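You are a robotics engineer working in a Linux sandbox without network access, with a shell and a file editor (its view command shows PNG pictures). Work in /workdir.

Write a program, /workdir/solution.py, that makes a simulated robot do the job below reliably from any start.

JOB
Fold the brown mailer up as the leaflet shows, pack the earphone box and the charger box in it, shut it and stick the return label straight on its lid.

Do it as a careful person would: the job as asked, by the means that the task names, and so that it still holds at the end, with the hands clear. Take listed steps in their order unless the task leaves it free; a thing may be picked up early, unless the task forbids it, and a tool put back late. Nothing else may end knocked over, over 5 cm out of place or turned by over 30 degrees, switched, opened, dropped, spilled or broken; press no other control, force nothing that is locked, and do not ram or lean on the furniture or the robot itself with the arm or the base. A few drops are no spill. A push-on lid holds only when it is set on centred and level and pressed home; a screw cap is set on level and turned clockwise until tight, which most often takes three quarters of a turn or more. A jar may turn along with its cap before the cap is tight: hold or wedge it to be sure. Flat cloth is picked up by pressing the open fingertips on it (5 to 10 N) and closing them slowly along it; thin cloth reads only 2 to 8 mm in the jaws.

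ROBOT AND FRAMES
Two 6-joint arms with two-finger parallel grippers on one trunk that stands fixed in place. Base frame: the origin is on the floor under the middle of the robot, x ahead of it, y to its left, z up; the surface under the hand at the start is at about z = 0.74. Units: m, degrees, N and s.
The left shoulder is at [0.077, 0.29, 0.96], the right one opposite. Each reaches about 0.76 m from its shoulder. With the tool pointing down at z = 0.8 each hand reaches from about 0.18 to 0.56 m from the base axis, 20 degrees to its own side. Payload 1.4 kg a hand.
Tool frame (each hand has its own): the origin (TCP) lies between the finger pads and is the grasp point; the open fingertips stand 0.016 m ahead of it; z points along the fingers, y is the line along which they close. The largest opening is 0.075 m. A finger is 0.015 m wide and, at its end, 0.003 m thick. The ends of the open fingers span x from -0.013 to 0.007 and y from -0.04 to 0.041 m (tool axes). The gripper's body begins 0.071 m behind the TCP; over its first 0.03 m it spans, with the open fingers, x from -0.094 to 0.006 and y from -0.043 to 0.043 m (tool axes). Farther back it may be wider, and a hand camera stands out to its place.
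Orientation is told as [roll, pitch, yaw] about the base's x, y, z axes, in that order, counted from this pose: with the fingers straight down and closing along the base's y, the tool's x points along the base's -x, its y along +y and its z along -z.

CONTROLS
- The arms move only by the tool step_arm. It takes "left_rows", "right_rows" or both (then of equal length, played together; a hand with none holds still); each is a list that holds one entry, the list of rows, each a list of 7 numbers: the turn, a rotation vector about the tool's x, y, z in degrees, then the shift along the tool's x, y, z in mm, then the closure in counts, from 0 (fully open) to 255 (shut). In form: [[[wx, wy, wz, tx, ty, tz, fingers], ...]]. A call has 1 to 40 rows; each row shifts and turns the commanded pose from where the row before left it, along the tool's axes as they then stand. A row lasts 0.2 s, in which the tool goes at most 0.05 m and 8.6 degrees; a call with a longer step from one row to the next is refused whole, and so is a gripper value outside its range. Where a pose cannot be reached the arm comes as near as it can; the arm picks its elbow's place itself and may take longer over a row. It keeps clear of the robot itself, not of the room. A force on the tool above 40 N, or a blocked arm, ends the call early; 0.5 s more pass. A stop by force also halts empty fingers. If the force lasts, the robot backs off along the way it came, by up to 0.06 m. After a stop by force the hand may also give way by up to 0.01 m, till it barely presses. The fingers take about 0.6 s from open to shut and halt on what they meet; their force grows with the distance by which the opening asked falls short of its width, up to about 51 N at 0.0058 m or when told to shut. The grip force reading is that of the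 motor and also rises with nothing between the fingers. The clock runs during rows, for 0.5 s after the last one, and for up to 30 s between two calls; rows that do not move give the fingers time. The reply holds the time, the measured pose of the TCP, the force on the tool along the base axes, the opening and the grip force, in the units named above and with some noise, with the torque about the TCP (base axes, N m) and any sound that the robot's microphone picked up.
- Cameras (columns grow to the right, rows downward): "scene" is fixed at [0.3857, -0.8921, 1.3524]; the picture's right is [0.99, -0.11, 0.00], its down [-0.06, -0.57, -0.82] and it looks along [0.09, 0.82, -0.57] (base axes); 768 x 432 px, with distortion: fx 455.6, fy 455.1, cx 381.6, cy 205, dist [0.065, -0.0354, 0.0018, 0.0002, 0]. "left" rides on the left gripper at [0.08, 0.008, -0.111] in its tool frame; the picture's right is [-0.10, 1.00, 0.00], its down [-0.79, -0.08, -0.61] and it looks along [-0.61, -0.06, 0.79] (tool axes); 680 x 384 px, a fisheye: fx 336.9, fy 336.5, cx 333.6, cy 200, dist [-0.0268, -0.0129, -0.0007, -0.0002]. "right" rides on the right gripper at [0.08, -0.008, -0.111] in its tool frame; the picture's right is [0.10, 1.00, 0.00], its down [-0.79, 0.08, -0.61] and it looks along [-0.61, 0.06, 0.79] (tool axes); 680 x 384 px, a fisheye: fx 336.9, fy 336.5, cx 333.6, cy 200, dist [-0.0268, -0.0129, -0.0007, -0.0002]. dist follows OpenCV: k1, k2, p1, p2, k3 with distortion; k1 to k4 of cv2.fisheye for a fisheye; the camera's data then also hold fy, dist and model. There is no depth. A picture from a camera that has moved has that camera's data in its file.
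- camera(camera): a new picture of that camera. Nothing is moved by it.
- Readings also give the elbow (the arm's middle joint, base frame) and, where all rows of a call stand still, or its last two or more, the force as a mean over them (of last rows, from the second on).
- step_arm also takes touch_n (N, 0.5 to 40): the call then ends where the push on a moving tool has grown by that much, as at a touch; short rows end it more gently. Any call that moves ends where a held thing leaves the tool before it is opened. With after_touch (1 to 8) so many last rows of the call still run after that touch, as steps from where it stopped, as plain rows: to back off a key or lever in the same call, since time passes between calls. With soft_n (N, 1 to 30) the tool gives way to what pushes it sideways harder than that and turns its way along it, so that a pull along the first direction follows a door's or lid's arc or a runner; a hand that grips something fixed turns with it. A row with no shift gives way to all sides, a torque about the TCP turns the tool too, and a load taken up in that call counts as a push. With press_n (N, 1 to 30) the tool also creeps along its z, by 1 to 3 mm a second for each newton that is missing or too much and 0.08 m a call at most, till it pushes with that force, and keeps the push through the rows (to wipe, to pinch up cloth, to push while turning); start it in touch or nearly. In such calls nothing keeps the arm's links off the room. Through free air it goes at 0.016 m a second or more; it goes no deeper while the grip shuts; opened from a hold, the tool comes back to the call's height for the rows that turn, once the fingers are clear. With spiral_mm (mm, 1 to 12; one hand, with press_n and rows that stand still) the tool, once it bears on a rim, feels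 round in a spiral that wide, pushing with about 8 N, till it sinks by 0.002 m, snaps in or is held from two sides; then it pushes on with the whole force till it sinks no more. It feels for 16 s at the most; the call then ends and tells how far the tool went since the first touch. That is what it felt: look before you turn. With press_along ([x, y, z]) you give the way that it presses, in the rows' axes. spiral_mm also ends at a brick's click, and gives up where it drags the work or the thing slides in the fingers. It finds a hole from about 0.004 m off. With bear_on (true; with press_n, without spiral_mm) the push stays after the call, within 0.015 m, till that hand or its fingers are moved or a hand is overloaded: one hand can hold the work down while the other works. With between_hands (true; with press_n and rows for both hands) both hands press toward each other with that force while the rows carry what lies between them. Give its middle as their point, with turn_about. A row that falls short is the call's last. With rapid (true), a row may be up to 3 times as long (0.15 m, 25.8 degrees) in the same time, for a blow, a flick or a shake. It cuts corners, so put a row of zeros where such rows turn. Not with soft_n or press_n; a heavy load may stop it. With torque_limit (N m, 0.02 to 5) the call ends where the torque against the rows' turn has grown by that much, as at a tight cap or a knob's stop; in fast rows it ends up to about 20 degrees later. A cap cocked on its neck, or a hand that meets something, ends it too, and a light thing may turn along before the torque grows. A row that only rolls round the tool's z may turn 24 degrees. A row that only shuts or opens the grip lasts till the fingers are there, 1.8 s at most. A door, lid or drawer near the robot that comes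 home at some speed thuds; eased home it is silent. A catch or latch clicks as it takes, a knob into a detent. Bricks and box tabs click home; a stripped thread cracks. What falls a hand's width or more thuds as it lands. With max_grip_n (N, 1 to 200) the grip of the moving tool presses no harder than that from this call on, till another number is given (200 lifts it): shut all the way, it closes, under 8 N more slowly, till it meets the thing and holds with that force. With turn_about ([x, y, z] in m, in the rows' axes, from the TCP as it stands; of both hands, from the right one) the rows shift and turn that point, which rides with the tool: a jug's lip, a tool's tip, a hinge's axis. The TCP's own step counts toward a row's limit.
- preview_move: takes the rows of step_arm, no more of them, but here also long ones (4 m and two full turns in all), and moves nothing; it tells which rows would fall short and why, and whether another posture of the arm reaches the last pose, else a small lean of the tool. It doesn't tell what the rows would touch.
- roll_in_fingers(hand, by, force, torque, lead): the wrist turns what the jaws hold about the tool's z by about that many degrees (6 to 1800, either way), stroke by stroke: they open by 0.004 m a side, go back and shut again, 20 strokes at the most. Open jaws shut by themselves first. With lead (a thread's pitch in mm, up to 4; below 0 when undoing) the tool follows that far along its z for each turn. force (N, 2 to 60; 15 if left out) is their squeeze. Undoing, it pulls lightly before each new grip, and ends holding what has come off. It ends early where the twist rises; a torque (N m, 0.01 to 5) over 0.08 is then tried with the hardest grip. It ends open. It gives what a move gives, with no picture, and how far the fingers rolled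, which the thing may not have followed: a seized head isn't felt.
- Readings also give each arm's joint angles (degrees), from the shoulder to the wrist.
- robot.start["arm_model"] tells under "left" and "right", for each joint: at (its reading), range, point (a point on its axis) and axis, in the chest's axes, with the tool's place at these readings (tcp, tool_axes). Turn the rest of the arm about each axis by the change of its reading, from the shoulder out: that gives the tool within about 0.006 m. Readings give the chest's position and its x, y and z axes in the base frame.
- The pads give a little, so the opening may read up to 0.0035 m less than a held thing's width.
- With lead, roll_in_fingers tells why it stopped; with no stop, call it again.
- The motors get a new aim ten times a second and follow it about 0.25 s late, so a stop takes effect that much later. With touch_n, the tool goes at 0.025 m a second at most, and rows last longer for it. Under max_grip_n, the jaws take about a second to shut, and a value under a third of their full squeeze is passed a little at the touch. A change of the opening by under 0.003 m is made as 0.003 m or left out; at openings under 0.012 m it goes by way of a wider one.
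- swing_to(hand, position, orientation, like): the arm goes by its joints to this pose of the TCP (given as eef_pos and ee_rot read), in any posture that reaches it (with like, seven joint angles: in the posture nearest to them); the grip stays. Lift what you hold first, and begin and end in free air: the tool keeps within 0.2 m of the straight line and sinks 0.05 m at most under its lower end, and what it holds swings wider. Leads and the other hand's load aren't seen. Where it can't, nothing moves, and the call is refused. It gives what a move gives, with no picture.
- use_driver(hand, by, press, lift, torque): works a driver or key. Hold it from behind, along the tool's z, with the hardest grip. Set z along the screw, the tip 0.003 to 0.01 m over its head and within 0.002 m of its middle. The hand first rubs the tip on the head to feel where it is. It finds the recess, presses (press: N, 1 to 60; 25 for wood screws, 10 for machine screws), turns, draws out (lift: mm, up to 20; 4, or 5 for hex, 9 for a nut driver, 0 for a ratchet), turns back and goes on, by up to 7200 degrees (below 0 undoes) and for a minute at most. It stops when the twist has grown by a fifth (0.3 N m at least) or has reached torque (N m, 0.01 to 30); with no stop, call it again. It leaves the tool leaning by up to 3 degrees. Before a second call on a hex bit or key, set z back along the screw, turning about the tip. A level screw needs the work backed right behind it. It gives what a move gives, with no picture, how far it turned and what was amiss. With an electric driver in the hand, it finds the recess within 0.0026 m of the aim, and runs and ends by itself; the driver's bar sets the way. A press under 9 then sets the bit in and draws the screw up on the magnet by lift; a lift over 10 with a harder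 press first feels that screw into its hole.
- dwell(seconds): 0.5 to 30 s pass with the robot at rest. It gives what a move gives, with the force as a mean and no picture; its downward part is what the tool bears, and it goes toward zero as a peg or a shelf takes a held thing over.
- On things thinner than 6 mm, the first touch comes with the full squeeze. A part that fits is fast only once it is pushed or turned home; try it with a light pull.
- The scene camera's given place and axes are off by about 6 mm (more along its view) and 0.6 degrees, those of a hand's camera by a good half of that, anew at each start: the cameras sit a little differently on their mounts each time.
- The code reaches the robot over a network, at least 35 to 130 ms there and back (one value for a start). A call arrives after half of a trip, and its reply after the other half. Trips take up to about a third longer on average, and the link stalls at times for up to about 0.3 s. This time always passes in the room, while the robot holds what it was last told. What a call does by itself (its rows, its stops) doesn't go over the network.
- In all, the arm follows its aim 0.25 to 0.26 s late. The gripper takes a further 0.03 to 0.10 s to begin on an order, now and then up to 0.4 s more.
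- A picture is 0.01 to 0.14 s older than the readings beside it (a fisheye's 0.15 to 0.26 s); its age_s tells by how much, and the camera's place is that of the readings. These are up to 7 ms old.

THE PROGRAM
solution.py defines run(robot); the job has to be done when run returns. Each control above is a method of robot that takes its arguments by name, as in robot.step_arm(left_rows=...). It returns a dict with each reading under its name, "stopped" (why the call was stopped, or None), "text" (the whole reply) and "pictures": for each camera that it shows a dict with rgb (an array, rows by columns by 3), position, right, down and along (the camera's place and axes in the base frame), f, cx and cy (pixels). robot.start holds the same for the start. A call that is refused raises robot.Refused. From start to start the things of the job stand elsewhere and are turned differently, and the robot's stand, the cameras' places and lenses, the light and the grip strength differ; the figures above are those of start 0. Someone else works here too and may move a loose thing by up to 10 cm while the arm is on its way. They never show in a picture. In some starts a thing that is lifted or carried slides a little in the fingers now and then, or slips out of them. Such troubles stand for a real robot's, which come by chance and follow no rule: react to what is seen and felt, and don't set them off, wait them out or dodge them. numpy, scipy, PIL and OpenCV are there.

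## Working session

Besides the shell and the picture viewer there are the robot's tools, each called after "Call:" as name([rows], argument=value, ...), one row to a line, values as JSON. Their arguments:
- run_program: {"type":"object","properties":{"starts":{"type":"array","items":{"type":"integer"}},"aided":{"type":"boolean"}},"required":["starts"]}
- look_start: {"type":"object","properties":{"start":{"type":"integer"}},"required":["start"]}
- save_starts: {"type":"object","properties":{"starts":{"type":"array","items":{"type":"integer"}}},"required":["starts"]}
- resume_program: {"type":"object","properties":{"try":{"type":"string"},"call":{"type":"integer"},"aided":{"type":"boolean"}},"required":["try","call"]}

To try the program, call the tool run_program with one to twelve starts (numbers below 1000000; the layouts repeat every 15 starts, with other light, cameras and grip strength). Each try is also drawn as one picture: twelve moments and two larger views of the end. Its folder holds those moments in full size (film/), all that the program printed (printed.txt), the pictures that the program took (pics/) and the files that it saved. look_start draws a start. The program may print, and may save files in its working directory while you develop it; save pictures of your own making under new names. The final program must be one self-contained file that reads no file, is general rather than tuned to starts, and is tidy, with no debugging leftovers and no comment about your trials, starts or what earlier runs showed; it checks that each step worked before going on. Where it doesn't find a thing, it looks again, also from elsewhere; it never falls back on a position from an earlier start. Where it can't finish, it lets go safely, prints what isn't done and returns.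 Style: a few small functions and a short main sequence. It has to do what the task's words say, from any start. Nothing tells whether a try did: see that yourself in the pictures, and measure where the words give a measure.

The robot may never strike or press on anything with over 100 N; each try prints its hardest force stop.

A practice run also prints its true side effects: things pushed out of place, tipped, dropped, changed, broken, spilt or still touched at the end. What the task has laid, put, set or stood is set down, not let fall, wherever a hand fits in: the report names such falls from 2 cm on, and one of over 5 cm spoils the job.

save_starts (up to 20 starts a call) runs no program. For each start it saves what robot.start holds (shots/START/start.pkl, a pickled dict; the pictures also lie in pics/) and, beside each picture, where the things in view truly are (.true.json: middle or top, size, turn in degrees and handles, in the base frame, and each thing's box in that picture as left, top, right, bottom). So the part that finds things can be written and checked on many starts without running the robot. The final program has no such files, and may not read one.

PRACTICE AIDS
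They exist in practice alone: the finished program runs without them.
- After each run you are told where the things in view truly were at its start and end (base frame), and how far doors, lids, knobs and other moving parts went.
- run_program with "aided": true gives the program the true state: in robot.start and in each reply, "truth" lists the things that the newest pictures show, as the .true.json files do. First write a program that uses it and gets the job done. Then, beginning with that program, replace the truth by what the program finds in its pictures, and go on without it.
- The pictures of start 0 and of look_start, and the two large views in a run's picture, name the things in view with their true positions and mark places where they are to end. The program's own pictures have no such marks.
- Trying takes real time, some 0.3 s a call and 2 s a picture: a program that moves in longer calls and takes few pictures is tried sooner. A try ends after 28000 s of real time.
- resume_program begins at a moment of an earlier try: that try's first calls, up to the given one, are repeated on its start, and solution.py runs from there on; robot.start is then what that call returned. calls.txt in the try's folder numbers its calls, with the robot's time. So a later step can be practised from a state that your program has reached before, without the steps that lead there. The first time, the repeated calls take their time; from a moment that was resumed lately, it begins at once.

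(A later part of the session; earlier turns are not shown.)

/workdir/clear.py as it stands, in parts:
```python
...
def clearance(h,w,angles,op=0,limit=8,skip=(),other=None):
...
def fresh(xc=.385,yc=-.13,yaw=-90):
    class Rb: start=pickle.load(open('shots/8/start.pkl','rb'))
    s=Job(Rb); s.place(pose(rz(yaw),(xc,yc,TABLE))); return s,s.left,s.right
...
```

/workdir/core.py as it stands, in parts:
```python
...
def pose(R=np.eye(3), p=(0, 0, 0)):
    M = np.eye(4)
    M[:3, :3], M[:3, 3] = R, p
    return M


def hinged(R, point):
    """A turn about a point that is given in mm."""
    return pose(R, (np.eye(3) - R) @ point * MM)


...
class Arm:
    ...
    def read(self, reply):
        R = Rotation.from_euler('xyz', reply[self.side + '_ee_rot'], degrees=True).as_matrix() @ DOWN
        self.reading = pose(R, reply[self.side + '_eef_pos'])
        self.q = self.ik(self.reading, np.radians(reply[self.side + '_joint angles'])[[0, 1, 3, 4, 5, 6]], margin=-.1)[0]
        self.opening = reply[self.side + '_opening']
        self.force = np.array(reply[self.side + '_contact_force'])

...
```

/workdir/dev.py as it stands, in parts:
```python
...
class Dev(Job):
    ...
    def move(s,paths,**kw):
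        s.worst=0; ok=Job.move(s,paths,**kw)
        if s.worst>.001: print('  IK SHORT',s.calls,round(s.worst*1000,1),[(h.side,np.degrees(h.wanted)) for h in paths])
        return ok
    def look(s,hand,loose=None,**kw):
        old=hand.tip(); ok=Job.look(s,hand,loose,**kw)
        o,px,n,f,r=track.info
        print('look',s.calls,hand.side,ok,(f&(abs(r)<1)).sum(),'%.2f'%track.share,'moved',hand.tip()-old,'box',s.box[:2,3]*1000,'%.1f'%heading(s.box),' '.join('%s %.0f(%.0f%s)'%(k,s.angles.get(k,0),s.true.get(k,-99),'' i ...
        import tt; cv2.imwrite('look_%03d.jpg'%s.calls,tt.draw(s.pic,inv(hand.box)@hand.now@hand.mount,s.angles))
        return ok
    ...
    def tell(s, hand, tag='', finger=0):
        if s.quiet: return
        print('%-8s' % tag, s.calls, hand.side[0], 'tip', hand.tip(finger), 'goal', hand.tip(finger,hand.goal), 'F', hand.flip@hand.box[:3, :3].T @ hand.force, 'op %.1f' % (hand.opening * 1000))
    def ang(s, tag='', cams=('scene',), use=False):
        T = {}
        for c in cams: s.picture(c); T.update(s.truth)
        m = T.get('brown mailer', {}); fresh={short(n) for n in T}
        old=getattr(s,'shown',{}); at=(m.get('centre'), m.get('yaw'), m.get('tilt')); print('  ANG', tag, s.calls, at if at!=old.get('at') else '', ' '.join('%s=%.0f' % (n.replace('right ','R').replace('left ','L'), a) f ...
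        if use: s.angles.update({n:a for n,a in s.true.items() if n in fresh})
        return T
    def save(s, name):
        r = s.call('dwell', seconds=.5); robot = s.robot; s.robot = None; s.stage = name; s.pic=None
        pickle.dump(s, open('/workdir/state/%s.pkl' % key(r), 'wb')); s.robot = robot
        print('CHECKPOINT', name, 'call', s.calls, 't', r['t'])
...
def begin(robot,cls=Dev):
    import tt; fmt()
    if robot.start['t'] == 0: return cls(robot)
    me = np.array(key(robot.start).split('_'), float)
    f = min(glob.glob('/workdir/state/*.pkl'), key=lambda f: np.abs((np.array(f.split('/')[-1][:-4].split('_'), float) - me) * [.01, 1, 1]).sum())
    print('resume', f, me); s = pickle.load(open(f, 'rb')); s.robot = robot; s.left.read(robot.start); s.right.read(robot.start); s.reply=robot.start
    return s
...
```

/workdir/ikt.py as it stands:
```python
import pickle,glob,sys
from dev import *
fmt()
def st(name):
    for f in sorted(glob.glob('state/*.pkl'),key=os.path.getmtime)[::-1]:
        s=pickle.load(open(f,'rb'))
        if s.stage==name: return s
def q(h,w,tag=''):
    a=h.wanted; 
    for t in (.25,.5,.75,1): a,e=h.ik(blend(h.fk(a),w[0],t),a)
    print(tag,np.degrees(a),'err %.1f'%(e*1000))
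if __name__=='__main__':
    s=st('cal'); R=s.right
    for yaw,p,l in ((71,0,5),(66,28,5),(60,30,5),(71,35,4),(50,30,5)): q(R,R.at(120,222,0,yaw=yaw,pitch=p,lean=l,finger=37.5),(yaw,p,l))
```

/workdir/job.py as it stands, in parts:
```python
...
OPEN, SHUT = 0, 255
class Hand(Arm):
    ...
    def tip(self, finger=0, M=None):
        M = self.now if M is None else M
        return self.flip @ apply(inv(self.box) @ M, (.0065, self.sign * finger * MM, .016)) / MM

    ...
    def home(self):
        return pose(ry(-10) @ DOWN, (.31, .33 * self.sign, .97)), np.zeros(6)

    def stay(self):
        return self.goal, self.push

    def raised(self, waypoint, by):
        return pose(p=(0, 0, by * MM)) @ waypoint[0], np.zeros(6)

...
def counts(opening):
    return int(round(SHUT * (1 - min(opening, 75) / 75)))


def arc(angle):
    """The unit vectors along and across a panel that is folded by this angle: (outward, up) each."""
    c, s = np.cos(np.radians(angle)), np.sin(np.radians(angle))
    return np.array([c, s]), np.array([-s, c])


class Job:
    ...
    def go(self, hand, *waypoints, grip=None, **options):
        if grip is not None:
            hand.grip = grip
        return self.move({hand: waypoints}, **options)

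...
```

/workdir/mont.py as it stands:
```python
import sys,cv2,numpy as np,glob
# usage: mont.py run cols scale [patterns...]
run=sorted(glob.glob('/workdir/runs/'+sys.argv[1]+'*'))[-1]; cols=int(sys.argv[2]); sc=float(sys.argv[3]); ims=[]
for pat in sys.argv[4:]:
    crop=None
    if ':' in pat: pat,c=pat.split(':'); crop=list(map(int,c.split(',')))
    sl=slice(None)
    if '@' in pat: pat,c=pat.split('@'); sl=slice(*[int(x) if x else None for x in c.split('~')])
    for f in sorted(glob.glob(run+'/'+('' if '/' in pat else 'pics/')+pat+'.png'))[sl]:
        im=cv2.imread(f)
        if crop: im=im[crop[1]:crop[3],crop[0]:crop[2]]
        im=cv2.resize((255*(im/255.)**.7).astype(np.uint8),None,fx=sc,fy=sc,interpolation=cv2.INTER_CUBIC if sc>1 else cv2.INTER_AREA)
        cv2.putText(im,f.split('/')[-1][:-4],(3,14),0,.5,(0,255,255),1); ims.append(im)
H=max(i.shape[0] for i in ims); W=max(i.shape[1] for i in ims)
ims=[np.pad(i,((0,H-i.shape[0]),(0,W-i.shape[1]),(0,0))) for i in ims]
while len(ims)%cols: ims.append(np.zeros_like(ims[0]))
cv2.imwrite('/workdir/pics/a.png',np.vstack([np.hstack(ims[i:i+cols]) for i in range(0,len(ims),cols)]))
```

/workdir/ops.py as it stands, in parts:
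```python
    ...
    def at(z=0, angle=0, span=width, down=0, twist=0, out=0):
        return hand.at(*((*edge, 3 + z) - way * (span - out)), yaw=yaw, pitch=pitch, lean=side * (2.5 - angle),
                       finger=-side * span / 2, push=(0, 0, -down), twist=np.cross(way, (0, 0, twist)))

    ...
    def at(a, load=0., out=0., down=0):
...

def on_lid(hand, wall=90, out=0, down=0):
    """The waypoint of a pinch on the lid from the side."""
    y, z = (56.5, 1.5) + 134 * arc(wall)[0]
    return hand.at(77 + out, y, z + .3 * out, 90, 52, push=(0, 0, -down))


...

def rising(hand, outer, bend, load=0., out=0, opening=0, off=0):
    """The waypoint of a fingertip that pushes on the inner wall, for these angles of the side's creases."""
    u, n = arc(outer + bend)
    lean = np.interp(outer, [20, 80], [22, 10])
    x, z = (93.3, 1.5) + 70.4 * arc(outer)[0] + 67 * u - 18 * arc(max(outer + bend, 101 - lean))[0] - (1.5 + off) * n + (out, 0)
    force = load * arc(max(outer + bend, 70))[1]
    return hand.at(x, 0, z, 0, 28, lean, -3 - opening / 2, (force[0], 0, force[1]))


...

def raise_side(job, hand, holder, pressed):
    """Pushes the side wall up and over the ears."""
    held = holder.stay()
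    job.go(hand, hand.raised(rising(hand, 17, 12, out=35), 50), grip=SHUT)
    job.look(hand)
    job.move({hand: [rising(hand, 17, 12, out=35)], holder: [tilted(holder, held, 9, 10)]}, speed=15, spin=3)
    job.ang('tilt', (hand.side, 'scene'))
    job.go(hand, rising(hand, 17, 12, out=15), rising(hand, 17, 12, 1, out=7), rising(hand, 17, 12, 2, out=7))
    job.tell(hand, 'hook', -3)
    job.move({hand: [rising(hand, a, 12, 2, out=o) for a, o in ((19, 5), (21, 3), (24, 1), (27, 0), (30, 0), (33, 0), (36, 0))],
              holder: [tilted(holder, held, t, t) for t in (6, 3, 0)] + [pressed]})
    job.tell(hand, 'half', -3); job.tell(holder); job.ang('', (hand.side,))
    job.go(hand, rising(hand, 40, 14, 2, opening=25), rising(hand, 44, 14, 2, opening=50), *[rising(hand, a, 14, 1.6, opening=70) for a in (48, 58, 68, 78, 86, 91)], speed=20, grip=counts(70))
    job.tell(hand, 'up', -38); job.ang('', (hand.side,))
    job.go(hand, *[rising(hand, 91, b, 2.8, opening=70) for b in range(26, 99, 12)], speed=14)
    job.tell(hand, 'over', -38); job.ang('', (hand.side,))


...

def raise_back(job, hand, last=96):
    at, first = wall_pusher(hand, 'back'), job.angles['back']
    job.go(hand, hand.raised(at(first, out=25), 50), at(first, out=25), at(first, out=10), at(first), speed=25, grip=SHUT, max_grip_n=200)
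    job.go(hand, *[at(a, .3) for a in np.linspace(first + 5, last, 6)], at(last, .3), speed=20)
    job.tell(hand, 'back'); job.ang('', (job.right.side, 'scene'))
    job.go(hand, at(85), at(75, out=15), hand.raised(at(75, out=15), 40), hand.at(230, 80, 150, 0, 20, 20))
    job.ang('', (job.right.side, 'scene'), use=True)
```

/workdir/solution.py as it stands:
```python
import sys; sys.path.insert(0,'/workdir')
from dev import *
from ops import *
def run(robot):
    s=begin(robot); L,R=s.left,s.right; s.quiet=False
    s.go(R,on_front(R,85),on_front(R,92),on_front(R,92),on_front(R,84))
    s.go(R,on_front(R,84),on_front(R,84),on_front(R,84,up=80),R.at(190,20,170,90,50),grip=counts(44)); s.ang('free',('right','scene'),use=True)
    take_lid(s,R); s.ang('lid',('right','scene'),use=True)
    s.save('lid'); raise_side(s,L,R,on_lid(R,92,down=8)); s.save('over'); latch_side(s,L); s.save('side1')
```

View /workdir/pics/a.png

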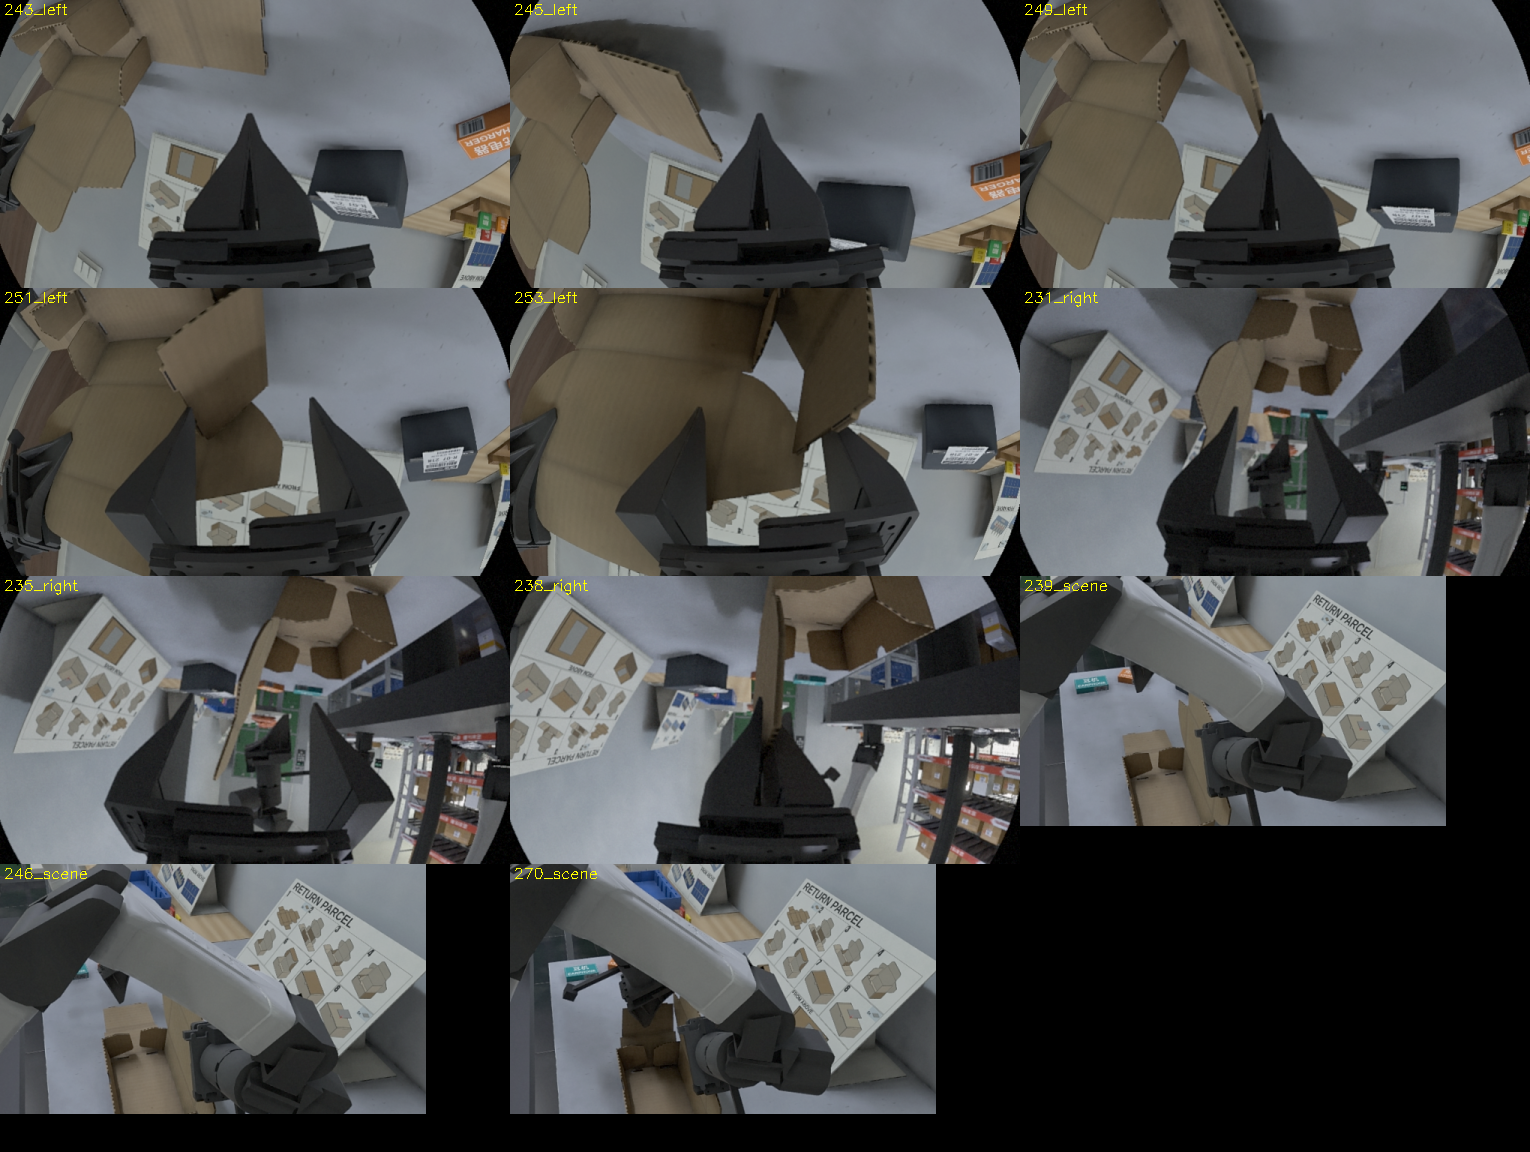

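```bash
cd /workdir; python3 - <<'E'
s=open('ops.py').read()
a=s.index('def on_lid'); b=s.index('def rising')
s=s[:a]+'''def on_lid(hand, wall=90, out=0, down=0, upright=False):
    """The waypoint of a pinch on the lid from the side."""
    y, z = (56.5, 1.5) + 134 * arc(wall)[0]
    return hand.at(77 + out, y, z + .3 * out, 90, 52, push=(0, 0, -down), roll=0 if upright else wall - 90)


def take_lid(job, hand):
    job.go(hand, on_lid(hand, job.angles['back'], 75, upright=True), grip=OPEN, max_grip_n=200)
    job.look(hand, {'back': 8, 'front': 8})
    wall = job.angles['back']
    job.go(hand, *[on_lid(hand, wall + 3, out, upright=True) for out in (65, 0)])
    job.go(hand, *[on_lid(hand, a) for a in np.linspace((wall + 84) / 2, 84, 5)], grip=SHUT)
    job.angles['back'] = 84
    job.tell(hand, 'pinch')


'''+s[b:]
s=s.replace("- 18 * arc(max(outer + bend, 101","- 21 * arc(max(outer + bend, 101")
s=s.replace("""    job.go(hand, *[rising(hand, 91, b, 2.8, opening=70) for b in range(26, 99, 12)], speed=14)
""","""    job.go(hand, *[rising(hand, 91, b, 3, opening=70) for b in range(26, 75, 12)], speed=14)
    job.tell(hand, 'over', -38); job.ang('', (hand.side,))
    job.move({hand: [rising(hand, 91, b, 3, opening=70) for b in (74, 74, 86, 98)], holder: [upright]}, speed=14)
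""").replace("holder, pressed):","holder, pressed, upright):")
open('ops.py','w').write(s)
E
sed -i "s/on_lid(R,92,down=8))/on_lid(R,84,down=8),on_lid(R,92,down=8))/" solution.py
```

```text
(no output)
```

Call:
resume_program(try="044_start8", call=189, aided=true)

```text
start 8: the program ran to its end; ended at 315 s after 44 calls; force stops 0; side effects: return box lid is still touched; return box right dust is still touched; return box flap is still touched; picture: runs/047_start8/film.png
truly, at the start (base frame, m): brown mailer middle [0.346, -0.119, 0.741], turned -91.0 degrees; earphone box middle [0.285, 0.273, 0.749], turned 2.0 degrees; brown mailer inside top [0.35, -0.119, 0.743], turned -91.0 degrees; charger box middle [0.406, 0.283, 0.75], turned -30.0 degrees; return label middle [0.547, 0.166, 0.815], turned -59.0 degrees; brown mailer left inner wall middle [0.348, 0.081, 0.741], turned to 0.0 degrees (shut 90.0, open 0.0); brown mailer front wall middle [0.256, -0.118, 0.741], turned to 0.0 degrees (shut 90.0, open 0.0); brown mailer left wall top middle [0.348, 0.045, 0.741], turned to 0.0 degrees (shut 90.0, open 0.0); brown mailer left front ear middle [0.259, -0.003, 0.741], turned to -0.0 degrees (shut 90.0, open 0.0); brown mailer left outer wall middle [0.347, 0.008, 0.741], turned to -0.0 degrees (shut 90.0, open 0.0); brown mailer right front ear middle [0.257, -0.233, 0.741], turned to -0.0 degrees (shut 90.0, open 0.0); label feeder middle [0.582, 0.187, 0.777], turned -59.0 degrees; brown mailer right outer wall middle [0.345, -0.246, 0.741], turned to -0.0 degrees (shut 90.0, open 0.0); brown mailer back wall middle [0.436, -0.12, 0.741], turned to -0.0 degrees (shut 90.0, open 0.0); brown mailer left back ear middle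 [0.436, -0.005, 0.741], turned to 0.0 degrees (shut 90.0, open 0.0); brown mailer right wall top middle [0.345, -0.283, 0.741], turned to 0.0 degrees (shut 90.0, open 0.0)
truly, at the end (base frame, m): brown mailer middle [0.372, -0.199, 0.742], turned -93.0 degrees; earphone box middle [0.285, 0.273, 0.749], turned 2.0 degrees; brown mailer inside top [0.376, -0.199, 0.743], turned -93.0 degrees; charger box middle [0.406, 0.283, 0.75], turned -30.0 degrees; return label middle [0.547, 0.166, 0.815], turned -59.0 degrees; brown mailer right lid wing middle [0.42, -0.308, 0.863], turned to -0.0 degrees (shut 90.0, open 0.0); brown mailer left inner wall middle [0.377, -0.091, 0.823], turned to 70.6 degrees (shut 90.0, open 0.0); brown mailer left lid wing middle [0.428, -0.095, 0.863], turned to 1.4 degrees (shut 90.0, open 0.0); brown mailer left wall top middle [0.378, -0.066, 0.799], turned to 17.5 degrees (shut 90.0, open 0.0); brown mailer left front ear middle [0.339, -0.104, 0.777], turned to 81.8 degrees (shut 90.0, open 0.0); brown mailer lid middle [0.424, -0.201, 0.863], turned to 4.8 degrees (shut 90.0, open 0.0); brown mailer left outer wall middle [0.377, -0.086, 0.769], turned to 54.3 degrees (shut 90.0, open 0.0); brown mailer left back ear middle [0.407, -0.109, 0.774], turned to 86.8 degrees (shut 90.0, open 0.0); brown mailer tuck flap middle [0.418, -0.201, 0.948], turned to -0.4 degrees (shut 90.0, open 0.0); brown mailer right back ear middle [0.399, -0.294, 0.774], turned to 80.6 degrees (shut 90.0, open 0.0); brown mailer front wall middle [0.31, -0.196, 0.774], turned to 80.4 degrees (shut 90.0, open 0.0)
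truly, parts that move: brown mailer left inner wall turns from 90 (shut) to 0 (open) degrees: 0 at the start, 0 to 120.6 on the way, 70.6 at the end; brown mailer front wall turns from 90 (shut) to 0 (open) degrees: 0 at the start, 0 to 89.5 on the way, 80.4 at the end; brown mailer left wall top turns from 90 (shut) to 0 (open) degrees: 0 at the start, -10.4 to 84.2 on the way, 17.5 at the end; brown mailer left front ear turns from 90 (shut) to 0 (open) degrees: -0 at the start, -0 to 144.7 on the way, 81.8 at the end; brown mailer left outer wall turns from 90 (shut) to 0 (open) degrees: -0 at the start, -0 to 91.2 on the way, 54.3 at the end; brown mailer right front ear turns from 90 (shut) to 0 (open) degrees: -0 at the start, -0 to 89.2 on the way, 89.2 at the end; brown mailer right outer wall turns from 90 (shut) to 0 (open) degrees: -0 at the start, -0 to 3.5 on the way, 3.5 at the end; brown mailer back wall turns from 90 (shut) to 0 (open) degrees: -0 at the start, -0 to 89.8 on the way, 89.5 at the end
]))]
pinch    198 r tip [ 76.4  71.1 137.3] goal [ 77.   70.5 134.8] F [0.7 2.2 1.4] op 2.0
  ANG lid 200 ([0.363, -0.191, 0.741], -92.0, 0) back=83
CHECKPOINT lid call 201 t 291.0
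look 204 left True 144 0.52 moved [-2.4  0.8  0.8] box [ 374.2 -187.1] -90.9 
  IK SHORT 205 3.8 [('left', array([ 30.9,  23.6, 132.3,  -9.6,  86.5,  37.6])), ('right', array([ -16.5,   40.5,   80.6,   86.6,   36.8, -112. ]))]
  ANG tilt 207 ([0.37, -0.197, 0.756], -94.0, 6) Router=4
hook     208 l tip [217.5   2.1  36.2] goal [222.9  -0.   32.6] F [ 2.  -1.   1.2] op 0.0
  IK SHORT 209 1.6 [('left', array([ 40.3,  22.8, 119.2,   5.9,  94. ,  43.8])), ('right', array([ -10.6,   38.8,   81.8,   80.7,   42.5, -103.2]))]
half     209 l tip [195.   -1.9  70. ] goal [193.4  -0.1  70.7] F [ 3.6 -2.9  0. ] op 0.0
         209 r tip [ 86.4  76.9 135.8] goal [ 77.8  70.6 134.8] F [ 4.2  2.  10. ] op 2.0
  ANG  210 ([0.372, -0.2, 0.743], -93.0, 1) back=85 Linner=13 Louter=18 Ltop=14 lid=2
up       211 l tip [ 74.   -3.4 120.4] goal [ 81.6  -0.  116.6] F [ 2.3 -2.3  1.8] op 69.7
  ANG  212 ([0.372, -0.2, 0.742], -93.0, 0) back=82 Lback ear=84 Linner=19 Louter=64 Ltop=42 lid=5
over     213 l tip [47.8 -2.7 80.2] goal [48.   0.  85.2] F [ 1.6 -1.6  2.6] op 70.0
  ANG  214 ([0.372, -0.2, 0.741], -93.0, 0) front=79 Ltop=84
over     215 l tip [41.9 -0.7 75.3] goal [46.3  0.  66.2] F [-1.2 -1.5  4.8] op 70.0
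  ANG  216  Lback ear=88 Lfront ear=100 Louter=70
CHECKPOINT over call 217 t 305.6
astride  218 l tip [88.2 -1.9 55.3] goal [95.5 -0.  50. ] F [ 3.  -1.4  3.9] op 59.8
  ANG  219  back=90 front=86 Lfront ear=138 Louter=85 Ltop=82
astride  220 l tip [82.8 -2.  55.8] goal [95.5  0.  40. ] F [ 1.  -1.4  7.5] op 51.0
  ANG  221  front=90 Lback ear=90 Lfront ear=145 Linner=24 Louter=90 Ltop=77
astride  222 l tip [81.5 -1.6 56.1] goal [95.5  0.  34. ] F [ 5.6 -4.   8.7] op 44.2
  ANG  223  front=87 Lback ear=102 Lfront ear=136 Linner=65 Ltop=43
astride  224 l tip [77.8 -0.6 57.1] goal [95.5  0.  30. ] F [ 7.6 -4.5 11.7] op 37.7
  ANG  225  front=83 Lback ear=124 Lfront ear=122 Linner=116 Ltop=-6
astride  226 l tip [73.2  0.3 58.2] goal [95.5  0.  28. ] F [ 3.2 -3.2 11.7] op 36.7
  ANG  227  Lback ear=113 Lfront ear=119 Linner=121 Ltop=-10
squeeze  228 l tip [70.8  0.7 58.6] goal [95.5  0.  28. ] F [ 1.3 -2.3 11.1] op 36.4
  ANG  229  Lback ear=109 Ltop=-9
  ANG  232 ([0.372, -0.199, 0.742], -93.0, 0) front=80 Lback ear=87 Lfront ear=82 Linner=71 Louter=55 Ltop=18
CHECKPOINT side1 call 233 t 314.9
```

```bash
cd /workdir
python3 - <<'E'
s=open('ops.py').read()
a=s.index('def rising'); b=s.index('def raise_back')
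s=s[:a]+'''def rising(hand, outer, bend, load=0., out=0, opening=0):
    """The waypoint of a finger that pushes on the inner wall, for these angles of the side's creases."""
    u, n = arc(outer + bend)
    x, z = (93.3, 1.5) + 70.4 * arc(outer)[0] + 67 * u - 22 * arc(max(outer + bend, 56))[0] - 1.5 * n + (out, 0)
    return hand.at(x, -6, z, 0, 35, 45, -3 - opening / 2, (load * n[0], 0, load * n[1]))


def astride(hand, z, opening, lean=0, inward=0., down=0.):
    """The waypoint of a hand whose outer fingertip lies on the upright side wall."""
    return hand.at(95, -6, z, 0, 35, lean, opening / 2, (-inward, 0, -down))


def tilted(hand, waypoint, tilt, up):
    """The waypoint of a hand that holds the mailer, tilted about the hand's own side and lifted."""
    return hand.box @ pose(p=(0, 0, up * MM)) @ hinged(ry(-hand.sign * tilt), (-hand.sign * 95, 0, 0)) @ inv(hand.box) @ waypoint[0], np.zeros(6)


def raise_side(job, hand, holder, pressed):
    """Lifts the mailer, sets its side down on a finger and pushes that side upright."""
    held = holder.stay()
    job.go(hand, hand.raised(rising(hand, 9, 11, out=35), 60), grip=SHUT)
    job.look(hand)
    job.move({hand: [rising(hand, 9, 11, out=35)], holder: [tilted(holder, held, 4, 38)]}, speed=15, spin=3)
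    job.ang('tilt', (hand.side, 'scene'))
    job.go(hand, rising(hand, 9, 11, out=10), rising(hand, 9, 11), rising(hand, 9, 11))
    job.tell(hand, 'hook', -3)
    job.move({hand: [rising(hand, 9, 11, f) for f in (0, 0, .5, 1, 1.5)], holder: [tilted(holder, held, t, 9 * t) for t in (3, 2, 1, 0)] + [pressed]})
    job.tell(hand, 'landed', -3); job.ang('', (hand.side,))
    job.go(hand, *[rising(hand, a, 18, 2.2) for a in (15, 24, 33, 42)], speed=20)
    job.tell(hand, 'half', -3); job.tell(holder); job.ang('', (hand.side,))
    job.go(hand, rising(hand, 46, 18, 2.3, opening=25), rising(hand, 50, 18, 2.3, opening=50), *[rising(hand, a, 18, 2.4, opening=64) for a in (55, 64, 73, 82, 90)], speed=20, grip=counts(64))
    job.tell(hand, 'up', -35); job.ang('', (hand.side,))
    job.go(hand, rising(hand, 91, 32, 3, opening=64), rising(hand, 91, 45, 3, opening=64), astride(hand, 55, 64, 45, 3, 1), speed=14)
    job.tell(hand, 'span', 32); job.ang('', (hand.side,))


def latch_side(job, hand):
    """Rolls the inner wall over the ears and squeezes the two layers until the tabs are home."""
    for z, opening, lean in ((55, 64, 30), (54, 64, 15), (50, 58, 4), (42, 50, 0), (36, 40, 0), (30, 28, 0), (28, 16, 0)):
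        job.go(hand, *[astride(hand, z, opening, lean, 1.5, 2.5)] * 2, grip=counts(opening))
        job.tell(hand, 'astride', opening / 2); job.ang('', (hand.side,))
    job.go(hand, *[astride(hand, 28, 10, down=2)] * 4, grip=SHUT, max_grip_n=40)
    job.tell(hand, 'squeeze', 5); job.ang('', (hand.side,))
    job.go(hand, *[astride(hand, 28, 10)] * 4, grip=counts(30))
    job.ang('', (hand.side, 'scene'), use=True)


'''+s[b:]
open('ops.py','w').write(s)
E
cat > t2.py <<'E'
from clear import *; from ops import *
for xc,yc in((.375,-.19),(.36,-.1),(.42,-.28)):
  s,L,R=fresh(xc,yc)
  A={'front':80,'back':90,**{a+' '+b+' ear':88 for a in('left','right') for b in('front','back')}}
  for h in (L,R):
    n=h.side; sk=[n+' outer',n+' top',n+' inner']
    for w,op in((rising(h,9,11,out=35),0),(rising(h,50,18,opening=50),50),(rising(h,90,18,opening=64),64),(astride(h,55,64,45),64),(astride(h,50,58,4),58),(astride(h,28,16),16)):
        print(xc,yc,h.side,clearance(h,w,A,op,limit=6,skip=sk+[n+' front ear',n+' back ear']))
E
python3 t2.py
cat > solution.py <<'E'
import sys; sys.path.insert(0,'/workdir')
from dev import *
from ops import *
def run(robot):
    s=begin(robot); L,R=s.left,s.right; s.quiet=False
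    raise_side(s,L,R,on_lid(R,84,down=8)); s.go(R,on_lid(R,92,down=8)); s.save('over'); latch_side(s,L); s.save('side1')
E
```

```text
0.375 -0.19 left q[ 25  36 149 -58  73  48] 
0.375 -0.19 left q[ 37  23 141 -38  84  56] 
0.375 -0.19 left q[ 46  27 128 -30  91  61] 
0.375 -0.19 left q[ 50  33 122 -29  94  63] 
0.375 -0.19 left q[ 59  49  78  31 118  55] 
0.375 -0.19 left q[ 59  50  81  29 119  53] 
0.375 -0.19 right q[-47  45 109  30  35 -34] 
0.375 -0.19 right q[-38  24 127  20  36 -19] 
0.375 -0.19 right q[-26  13 140   3  39   0] 
0.375 -0.19 right q[-20  14 146 -10  42   9] 
0.375 -0.19 right q[  7   5 149  -9  91   8] 
0.375 -0.19 right q[  5  11 151 -16  93   4] 
0.36 -0.1 left q[  6  33 158 -58  59  35] 
0.36 -0.1 left q[ 23  14 154 -41  72  47] 
0.36 -0.1 left q[ 36  16 146 -36  83  55] 
0.36 -0.1 left q[ 41  22 141 -38  87  58] 
0.36 -0.1 left q[ 54  32 107  16 116  50] 
0.36 -0.1 left q[ 54  34 110  13 117  48] 
0.36 -0.1 right q[-38  34 134   2  36 -18] 
0.36 -0.1 right q[-24  13 147  -6  40   3] 
0.36 -0.1 right q[ -8   5 155 -20  49  23] 
0.36 -0.1 right q[  0   9 157 -31  55  30] 
0.36 -0.1 right q[ 28   7 145  -6 103  25] 
0.36 -0.1 right q[ 26  12 147 -12 105  22] 
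0.42 -0.28 left q[ 35  42 129 -45  82  54] 
0.42 -0.28 left q[ 44  36 116 -27  89  59] 
0.42 -0.28 left q[ 50  42 100 -17  94  63] 
0.42 -0.28 left q[ 53  48  92 -14  96  64] 
0.42 -0.28 left q[ 60  82  14  56 117  54] SHORT 4 
0.42 -0.28 left q[ 59  81  20  56 119  53] SHORT 10 
0.42 -0.28 right q[-51  63  72  54  36 -40] 
0.42 -0.28 right q[-44  42  96  42  35 -29] 
0.42 -0.28 right q[-36  30 114  25  36 -15] 
0.42 -0.28 right q[-32  27 122  13  37  -8] 
0.42 -0.28 right q[-11  14 137  -5  80  -7] 
0.42 -0.28 right q[-13  19 138 -11  83 -11] 
```

Call:
resume_program(try="047_start8", call=201, aided=true)

```text
start 8: the program ran to its end; ended at 319 s after 37 calls; force stops 0; side effects: return box lid is still touched; return box right dust is still touched; return box left inner is still touched; picture: runs/048_start8/film.png
truly, at the start (base frame, m): brown mailer middle [0.346, -0.119, 0.741], turned -91.0 degrees; earphone box middle [0.285, 0.273, 0.749], turned 2.0 degrees; brown mailer inside top [0.35, -0.119, 0.743], turned -91.0 degrees; charger box middle [0.406, 0.283, 0.75], turned -30.0 degrees; return label middle [0.547, 0.166, 0.815], turned -59.0 degrees; brown mailer left inner wall middle [0.348, 0.081, 0.741], turned to 0.0 degrees (shut 90.0, open 0.0); brown mailer front wall middle [0.256, -0.118, 0.741], turned to 0.0 degrees (shut 90.0, open 0.0); brown mailer left wall top middle [0.348, 0.045, 0.741], turned to 0.0 degrees (shut 90.0, open 0.0); brown mailer left front ear middle [0.259, -0.003, 0.741], turned to -0.0 degrees (shut 90.0, open 0.0); brown mailer left outer wall middle [0.347, 0.008, 0.741], turned to -0.0 degrees (shut 90.0, open 0.0); brown mailer right front ear middle [0.257, -0.233,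 0.741], turned to -0.0 degrees (shut 90.0, open 0.0); label feeder middle [0.582, 0.187, 0.777], turned -59.0 degrees; brown mailer right outer wall middle [0.345, -0.246, 0.741], turned to -0.0 degrees (shut 90.0, open 0.0); brown mailer back wall middle [0.436, -0.12, 0.741], turned to -0.0 degrees (shut 90.0, open 0.0); brown mailer left back ear middle [0.436, -0.005, 0.741], turned to 0.0 degrees (shut 90.0, open 0.0); brown mailer right wall top middle [0.345, -0.283, 0.741], turned to 0.0 degrees (shut 90.0, open 0.0)
truly, at the end (base frame, m): brown mailer middle [0.368, -0.198, 0.741], turned -92.0 degrees; earphone box middle [0.285, 0.273, 0.749], turned 2.0 degrees; brown mailer inside top [0.372, -0.198, 0.743], turned -92.0 degrees; charger box middle [0.406, 0.283, 0.75], turned -30.0 degrees; return label middle [0.547, 0.166, 0.815], turned -59.0 degrees; brown mailer left inner wall middle [0.371, -0.121, 0.782], turned to 105.2 degrees (shut 90.0, open 0.0); brown mailer left wall top middle [0.372, -0.107, 0.811], turned to 54.8 degrees (shut 90.0, open 0.0); brown mailer left outer wall middle [0.372, -0.105, 0.775], turned to 89.2 degrees (shut 90.0, open 0.0); brown mailer left front ear middle [0.335, -0.107, 0.777], turned to 89.3 degrees (shut 90.0, open 0.0); brown mailer right lid wing middle [0.42, -0.307, 0.863], turned to -0.0 degrees (shut 90.0, open 0.0); brown mailer left back ear middle [0.405, -0.11, 0.775], turned to 89.4 degrees (shut 90.0, open 0.0); brown mailer lid middle [0.425, -0.201, 0.863], turned to 8.3 degrees (shut 90.0, open 0.0); brown mailer left lid wing middle [0.428, -0.094, 0.863], turned to 1.3 degrees (shut 90.0, open 0.0); brown mailer tuck flap middle [0.417, -0.2, 0.947], turned to 1.1 degrees (shut 90.0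, open 0.0); brown mailer front wall middle [0.307, -0.196, 0.774], turned to 80.5 degrees (shut 90.0, open 0.0); brown mailer back wall middle [0.427, -0.201, 0.775], turned to 86.5 degrees (shut 90.0, open 0.0)
truly, parts that move: brown mailer left inner wall turns from 90 (shut) to 0 (open) degrees: 0 at the start, 0 to 117.7 on the way, 105.2 at the end; brown mailer front wall turns from 90 (shut) to 0 (open) degrees: 0 at the start, 0 to 83.3 on the way, 80.5 at the end; brown mailer left wall top turns from 90 (shut) to 0 (open) degrees: 0 at the start, -0.4 to 73.6 on the way, 54.8 at the end; brown mailer left front ear turns from 90 (shut) to 0 (open) degrees: -0 at the start, -0 to 100.9 on the way, 89.3 at the end; brown mailer left outer wall turns from 90 (shut) to 0 (open) degrees: -0 at the start, -0.3 to 92.3 on the way, 89.2 at the end; brown mailer right front ear turns from 90 (shut) to 0 (open) degrees: -0 at the start, -0 to 89.2 on the way, 89.2 at the end; brown mailer right outer wall turns from 90 (shut) to 0 (open) degrees: -0 at the start, -0 to 0.2 on the way, 0.1 at the end; brown mailer back wall turns from 90 (shut) to 0 (open) degrees: -0 at the start, -0 to 86.5 on the way, 86.5 at the end
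resume /workdir/state/291.0_0.3728_-0.2731.pkl [291.    0.4  -0.3]
look 204 left True 129 0.59 moved [-2.3 -2.1 -0.2] box [ 374.7 -187.2] -91.4 
  IK SHORT 205 2.9 [('left', array([ 23.5,  35.9, 148.1, -54.8,  70.7,  47.5])), ('right', array([ -13.3,   35.6,   79.2,   86.6,   39.7, -105.2]))]
  ANG tilt 207 ([0.371, -0.195, 0.761], -94.0, 15) back=71
hook     208 l tip [218.8  -3.7  12.7] goal [214.   -6.   15.8] F [ 1.3  0.1 -0.6] op 0.0
  IK SHORT 209 1.4 [('left', array([ 29.9,  37. , 144.8, -53.8,  75.8,  51.5])), ('right', array([ -10.6,   38.8,   81.8,   80.7,   42.5, -103.2]))]
landed   209 l tip [216.3  -4.7  13.2] goal [214.   -6.   15.8] F [ 3.7 -0.8  0.3] op 0.0
  ANG  210 ([0.368, -0.199, 0.742], -92.0, 0) back=83 Linner=2 Louter=3 Ltop=2 lid=2
half     211 l tip [164.2  -1.   95.9] goal [169.7  -6.4  86.4] F [ 2.1  0.3 -1.7] op 0.0
         211 r tip [ 84.   76.5 135.3] goal [ 77.1  70.8 134.8] F [4.3 1.9 9.2] op 2.0
  ANG  212  back=82 Lback ear=75 Linner=10 Louter=39 Ltop=12 lid=4
up       213 l tip [ 76.6  -8.8 116.6] goal [ 80.9  -6.1 114.9] F [ 2.6 -1.1  0.7] op 64.6
  ANG  214  Lback ear=89 Lfront ear=89 Linner=6 Louter=88 Ltop=8
span     215 l tip [93.5 -9.1 53.7] goal [95.1 -6.1 54.8] F [ 4.3 -2.   2. ] op 64.6
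  ANG  216  front=78 Lback ear=105 Lfront ear=101 Linner=12 Louter=92 Ltop=35
CHECKPOINT over call 218 t 306.3
astride  219 l tip [92.5 -7.8 54.5] goal [95. -6. 55.] F [ 2.8 -1.9  1.5] op 64.6
  ANG  220 ([0.368, -0.198, 0.741], -92.0, 0) Lback ear=90 Lfront ear=94 Louter=90 Ltop=58 lid=11
astride  221 l tip [89.4 -6.9 53.9] goal [95. -6. 54.] F [ 4.  -1.2  1.8] op 64.6
  ANG  222  back=85 Lfront ear=96 Linner=21 Ltop=69
astride  223 l tip [84.  -6.2 52.4] goal [95. -6. 50.] F [ 2.5 -2.1  2.6] op 57.5
  ANG  224  Linner=31 Ltop=74
astride  225 l tip [83.7 -5.9 48.8] goal [95. -6. 42.] F [ 1.9 -1.1  2.4] op 49.6
  ANG  226  Linner=46 Ltop=71
astride  227 l tip [84.9 -4.  43.3] goal [95. -6. 36.] F [-0.1  1.   3. ] op 39.8
  ANG  228  Linner=63 Ltop=68
astride  229 l tip [84.6 -3.7 38.5] goal [95. -6. 30.] F [-1.3  0.2  3.8] op 27.9
  ANG  230  Lfront ear=93 Linner=84 Ltop=65 lid=9
astride  231 l tip [84.3 -3.5 37.7] goal [95. -6. 28.] F [ 0.5 -0.2  6.9] op 16.7
  ANG  232  Linner=103 Ltop=63
squeeze  233 l tip [86.  -2.8 37.3] goal [95. -6. 28.] F [-2.9 -1.   3.3] op 8.5
  ANG  234  front=80 Lfront ear=90 Linner=118
  ANG  237  Linner=105 Ltop=55
CHECKPOINT side1 call 238 t 319.2
```

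```bash
cd /workdir; python3 mont.py 048 2 1.1 '*left@-4~'; grep -i -n "sound\|click" runs/048_start8/*.txt | head
```

```text
(no output)
```

View /workdir/pics/a.png

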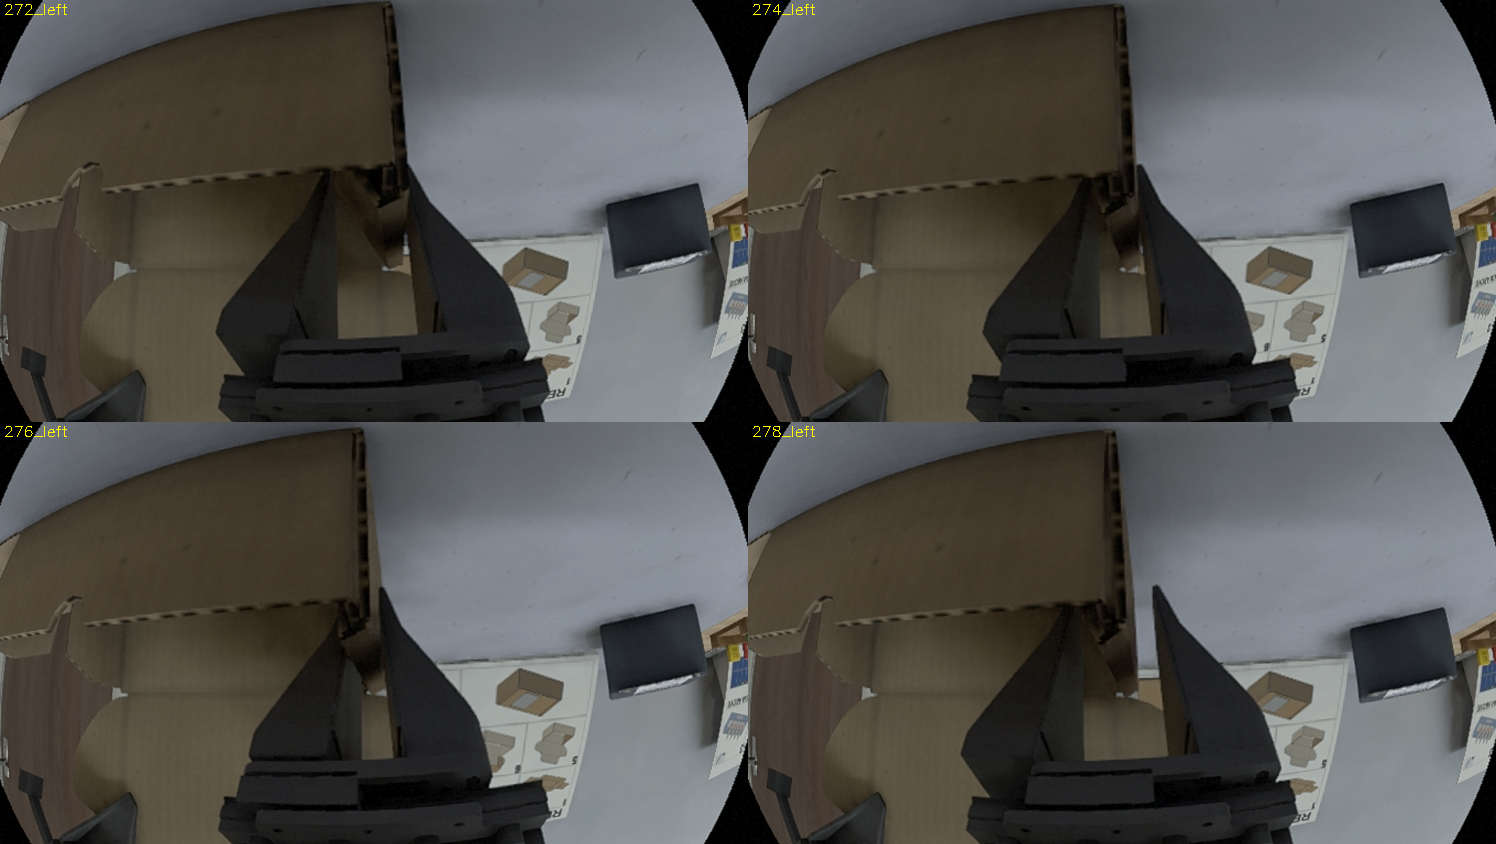

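```bash
cd /workdir
cat > solution.py <<'E'
import sys; sys.path.insert(0,'/workdir')
from dev import *
from ops import *
def run(robot):
    s=begin(robot); L,R=s.left,s.right; s.quiet=False
    at=lambda z,o,d=0: L.at(88+o/2-5,0,z,0,42,0,o/2,(0,0,-d))
    s.go(L,at(34,30),at(34,30)); s.tell(L,'',15); s.ang('',('left',))
    s.go(L,at(34,14),at(34,14),grip=counts(14),max_grip_n=200); s.tell(L,'',7); s.ang('',('left',))
    for z,d in ((26,3),(20,6),(15,10),(12,15),(10,20)):
        s.go(L,at(z,14,d),at(z,14,d)); s.tell(L,'',7); s.ang('',('left',))
    s.go(L,*[at(10,10,20)]*4,grip=SHUT,max_grip_n=15); s.tell(L,'',5); s.ang('',('left',))
    s.go(L,*[at(10,10,26)]*4); s.tell(L,'',5); s.ang('',('left',))
    s.go(L,*[at(20,30,0)]*4,grip=counts(30)); s.tell(L,'',15); s.ang('',('left',))
E
```

```text
(no output)
```

Call:
resume_program(try="048_start8", call=238, aided=true)

```text
start 8: the program ran to its end; ended at 333 s after 20 calls; force stops 0; side effects: return box lid is still touched; return box right dust is still touched; return box left inner is still touched; picture: runs/049_start8/film.png
truly, at the start (base frame, m): brown mailer middle [0.346, -0.119, 0.741], turned -91.0 degrees; earphone box middle [0.285, 0.273, 0.749], turned 2.0 degrees; brown mailer inside top [0.35, -0.119, 0.743], turned -91.0 degrees; charger box middle [0.406, 0.283, 0.75], turned -30.0 degrees; return label middle [0.547, 0.166, 0.815], turned -59.0 degrees; brown mailer left inner wall middle [0.348, 0.081, 0.741], turned to 0.0 degrees (shut 90.0, open 0.0); brown mailer front wall middle [0.256, -0.118, 0.741], turned to 0.0 degrees (shut 90.0, open 0.0); brown mailer left wall top middle [0.348, 0.045, 0.741], turned to 0.0 degrees (shut 90.0, open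 0.0); brown mailer left front ear middle [0.259, -0.003, 0.741], turned to -0.0 degrees (shut 90.0, open 0.0); brown mailer left outer wall middle [0.347, 0.008, 0.741], turned to -0.0 degrees (shut 90.0, open 0.0); brown mailer right front ear middle [0.257, -0.233, 0.741], turned to -0.0 degrees (shut 90.0, open 0.0); label feeder middle [0.582, 0.187, 0.777], turned -59.0 degrees; brown mailer right outer wall middle [0.345, -0.246, 0.741], turned to -0.0 degrees (shut 90.0, open 0.0); brown mailer back wall middle [0.436, -0.12, 0.741], turned to -0.0 degrees (shut 90.0, open 0.0); brown mailer left back ear middle [0.436, -0.005, 0.741], turned to 0.0 degrees (shut 90.0, open 0.0); brown mailer right wall top middle [0.345, -0.283, 0.741], turned to 0.0 degrees (shut 90.0, open 0.0)
truly, at the end (base frame, m): brown mailer middle [0.369, -0.197, 0.742], turned -93.0 degrees; brown mailer inside top [0.373, -0.197, 0.743], turned -93.0 degrees; charger box middle [0.406, 0.283, 0.75], turned -30.0 degrees; return label middle [0.547, 0.166, 0.815], turned -59.0 degrees; brown mailer left outer wall middle [0.374, -0.103, 0.775], turned to 89.6 degrees (shut 90.0, open 0.0); brown mailer left inner wall middle [0.373, -0.118, 0.781], turned to 110.6 degrees (shut 90.0, open 0.0); brown mailer left front ear middle [0.337, -0.105, 0.778], turned to 89.4 degrees (shut 90.0, open 0.0); brown mailer right lid wing middle [0.419, -0.306, 0.863], turned to -0.5 degrees (shut 90.0, open 0.0); brown mailer left wall top middle [0.374, -0.106, 0.811], turned to 53.4 degrees (shut 90.0, open 0.0); brown mailer left back ear middle [0.406, -0.108, 0.775], turned to 89.5 degrees (shut 90.0, open 0.0); brown mailer lid middle [0.424, -0.199, 0.863], turned to 6.6 degrees (shut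 90.0, open 0.0); brown mailer front wall middle [0.307, -0.194, 0.775], turned to 80.0 degrees (shut 90.0, open 0.0); brown mailer tuck flap middle [0.416, -0.199, 0.948], turned to 1.1 degrees (shut 90.0, open 0.0); brown mailer back wall middle [0.427, -0.199, 0.775], turned to 88.1 degrees (shut 90.0, open 0.0); brown mailer right back ear middle [0.397, -0.292, 0.774], turned to 80.6 degrees (shut 90.0, open 0.0); brown mailer left lid wing middle [0.428, -0.093, 0.863], turned to 1.3 degrees (shut 90.0, open 0.0)
truly, parts that move: brown mailer left inner wall turns from 90 (shut) to 0 (open) degrees: 0 at the start, 0 to 119.9 on the way, 110.6 at the end; brown mailer front wall turns from 90 (shut) to 0 (open) degrees: 0 at the start, 0 to 81.2 on the way, 80 at the end; brown mailer left wall top turns from 90 (shut) to 0 (open) degrees: 0 at the start, -0.4 to 73.6 on the way, 53.4 at the end; brown mailer left front ear turns from 90 (shut) to 0 (open) degrees: -0 at the start, -0 to 100.9 on the way, 89.4 at the end; brown mailer left outer wall turns from 90 (shut) to 0 (open) degrees: -0 at the start, -0.3 to 92.3 on the way, 89.6 at the end; brown mailer right front ear turns from 90 (shut) to 0 (open) degrees: -0 at the start, -0 to 89.2 on the way, 89.2 at the end; brown mailer right outer wall turns from 90 (shut) to 0 (open) degrees: -0 at the start, -0 to 0.1 on the way, 0.1 at the end; brown mailer back wall turns from 90 (shut) to 0 (open) degrees: -0 at the start, -0 to 88.1 on the way, 88.1 at the end
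resume /workdir/state/319.2_0.3635_-0.2793.pkl [319.2   0.4  -0.3]
         239 l tip [91.8 -1.3 34.6] goal [98. -0. 34.] F [-2.8  1.2 -0.7] op 29.6
  ANG  240 ([0.368, -0.198, 0.742], -92.0, 0) back=87 Linner=102 Ltop=57
         241 l tip [85.3 -2.1 34.4] goal [90. -0. 34.] F [-0.6  1.4 -0.8] op 13.9
  ANG  242 ([0.368, -0.197, 0.742], -92.0, 0) Linner=113 Ltop=59
         243 l tip [85.7 -2.5 26.5] goal [90.  0. 26.] F [-0.9 -0.4  2. ] op 13.9
  ANG  244 ([0.368, -0.197, 0.741], -92.0, 0) Linner=115 lid=7
         245 l tip [89.3 -8.8  5.4] goal [90.  0. 20.] F [-2.2  1.6  4.7] op 13.9
  ANG  246  Linner=120
         247 l tip [89.4 -9.3  4.1] goal [90.  0. 15.] F [-1.5  1.3 10. ] op 13.9
  ANG  248  
         249 l tip [ 89.2 -11.3   2.4] goal [90.  0. 12.] F [ 1.2  1.1 16.6] op 13.9
  ANG  250  
         251 l tip [ 89.6 -13.6   0.4] goal [90.  0. 10.] F [ 1.5  0.3 21.5] op 13.9
  ANG  252  
         253 l tip [ 87.6 -14.3   0. ] goal [88.  0. 10.] F [ 0.1 -1.5 21.4] op 8.8
  ANG  254  
         255 l tip [ 90.9 -17.2  -6.2] goal [88.  0. 10.] F [ 0.9  0.7 25.6] op 8.8
  ANG  256  
         257 l tip [90.5 -5.2 10.5] goal [98. -0. 20.] F [-0.5  0.4 -2. ] op 29.9
  ANG  258 ([0.369, -0.197, 0.742], -93.0, 0) Linner=111 Ltop=53
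```

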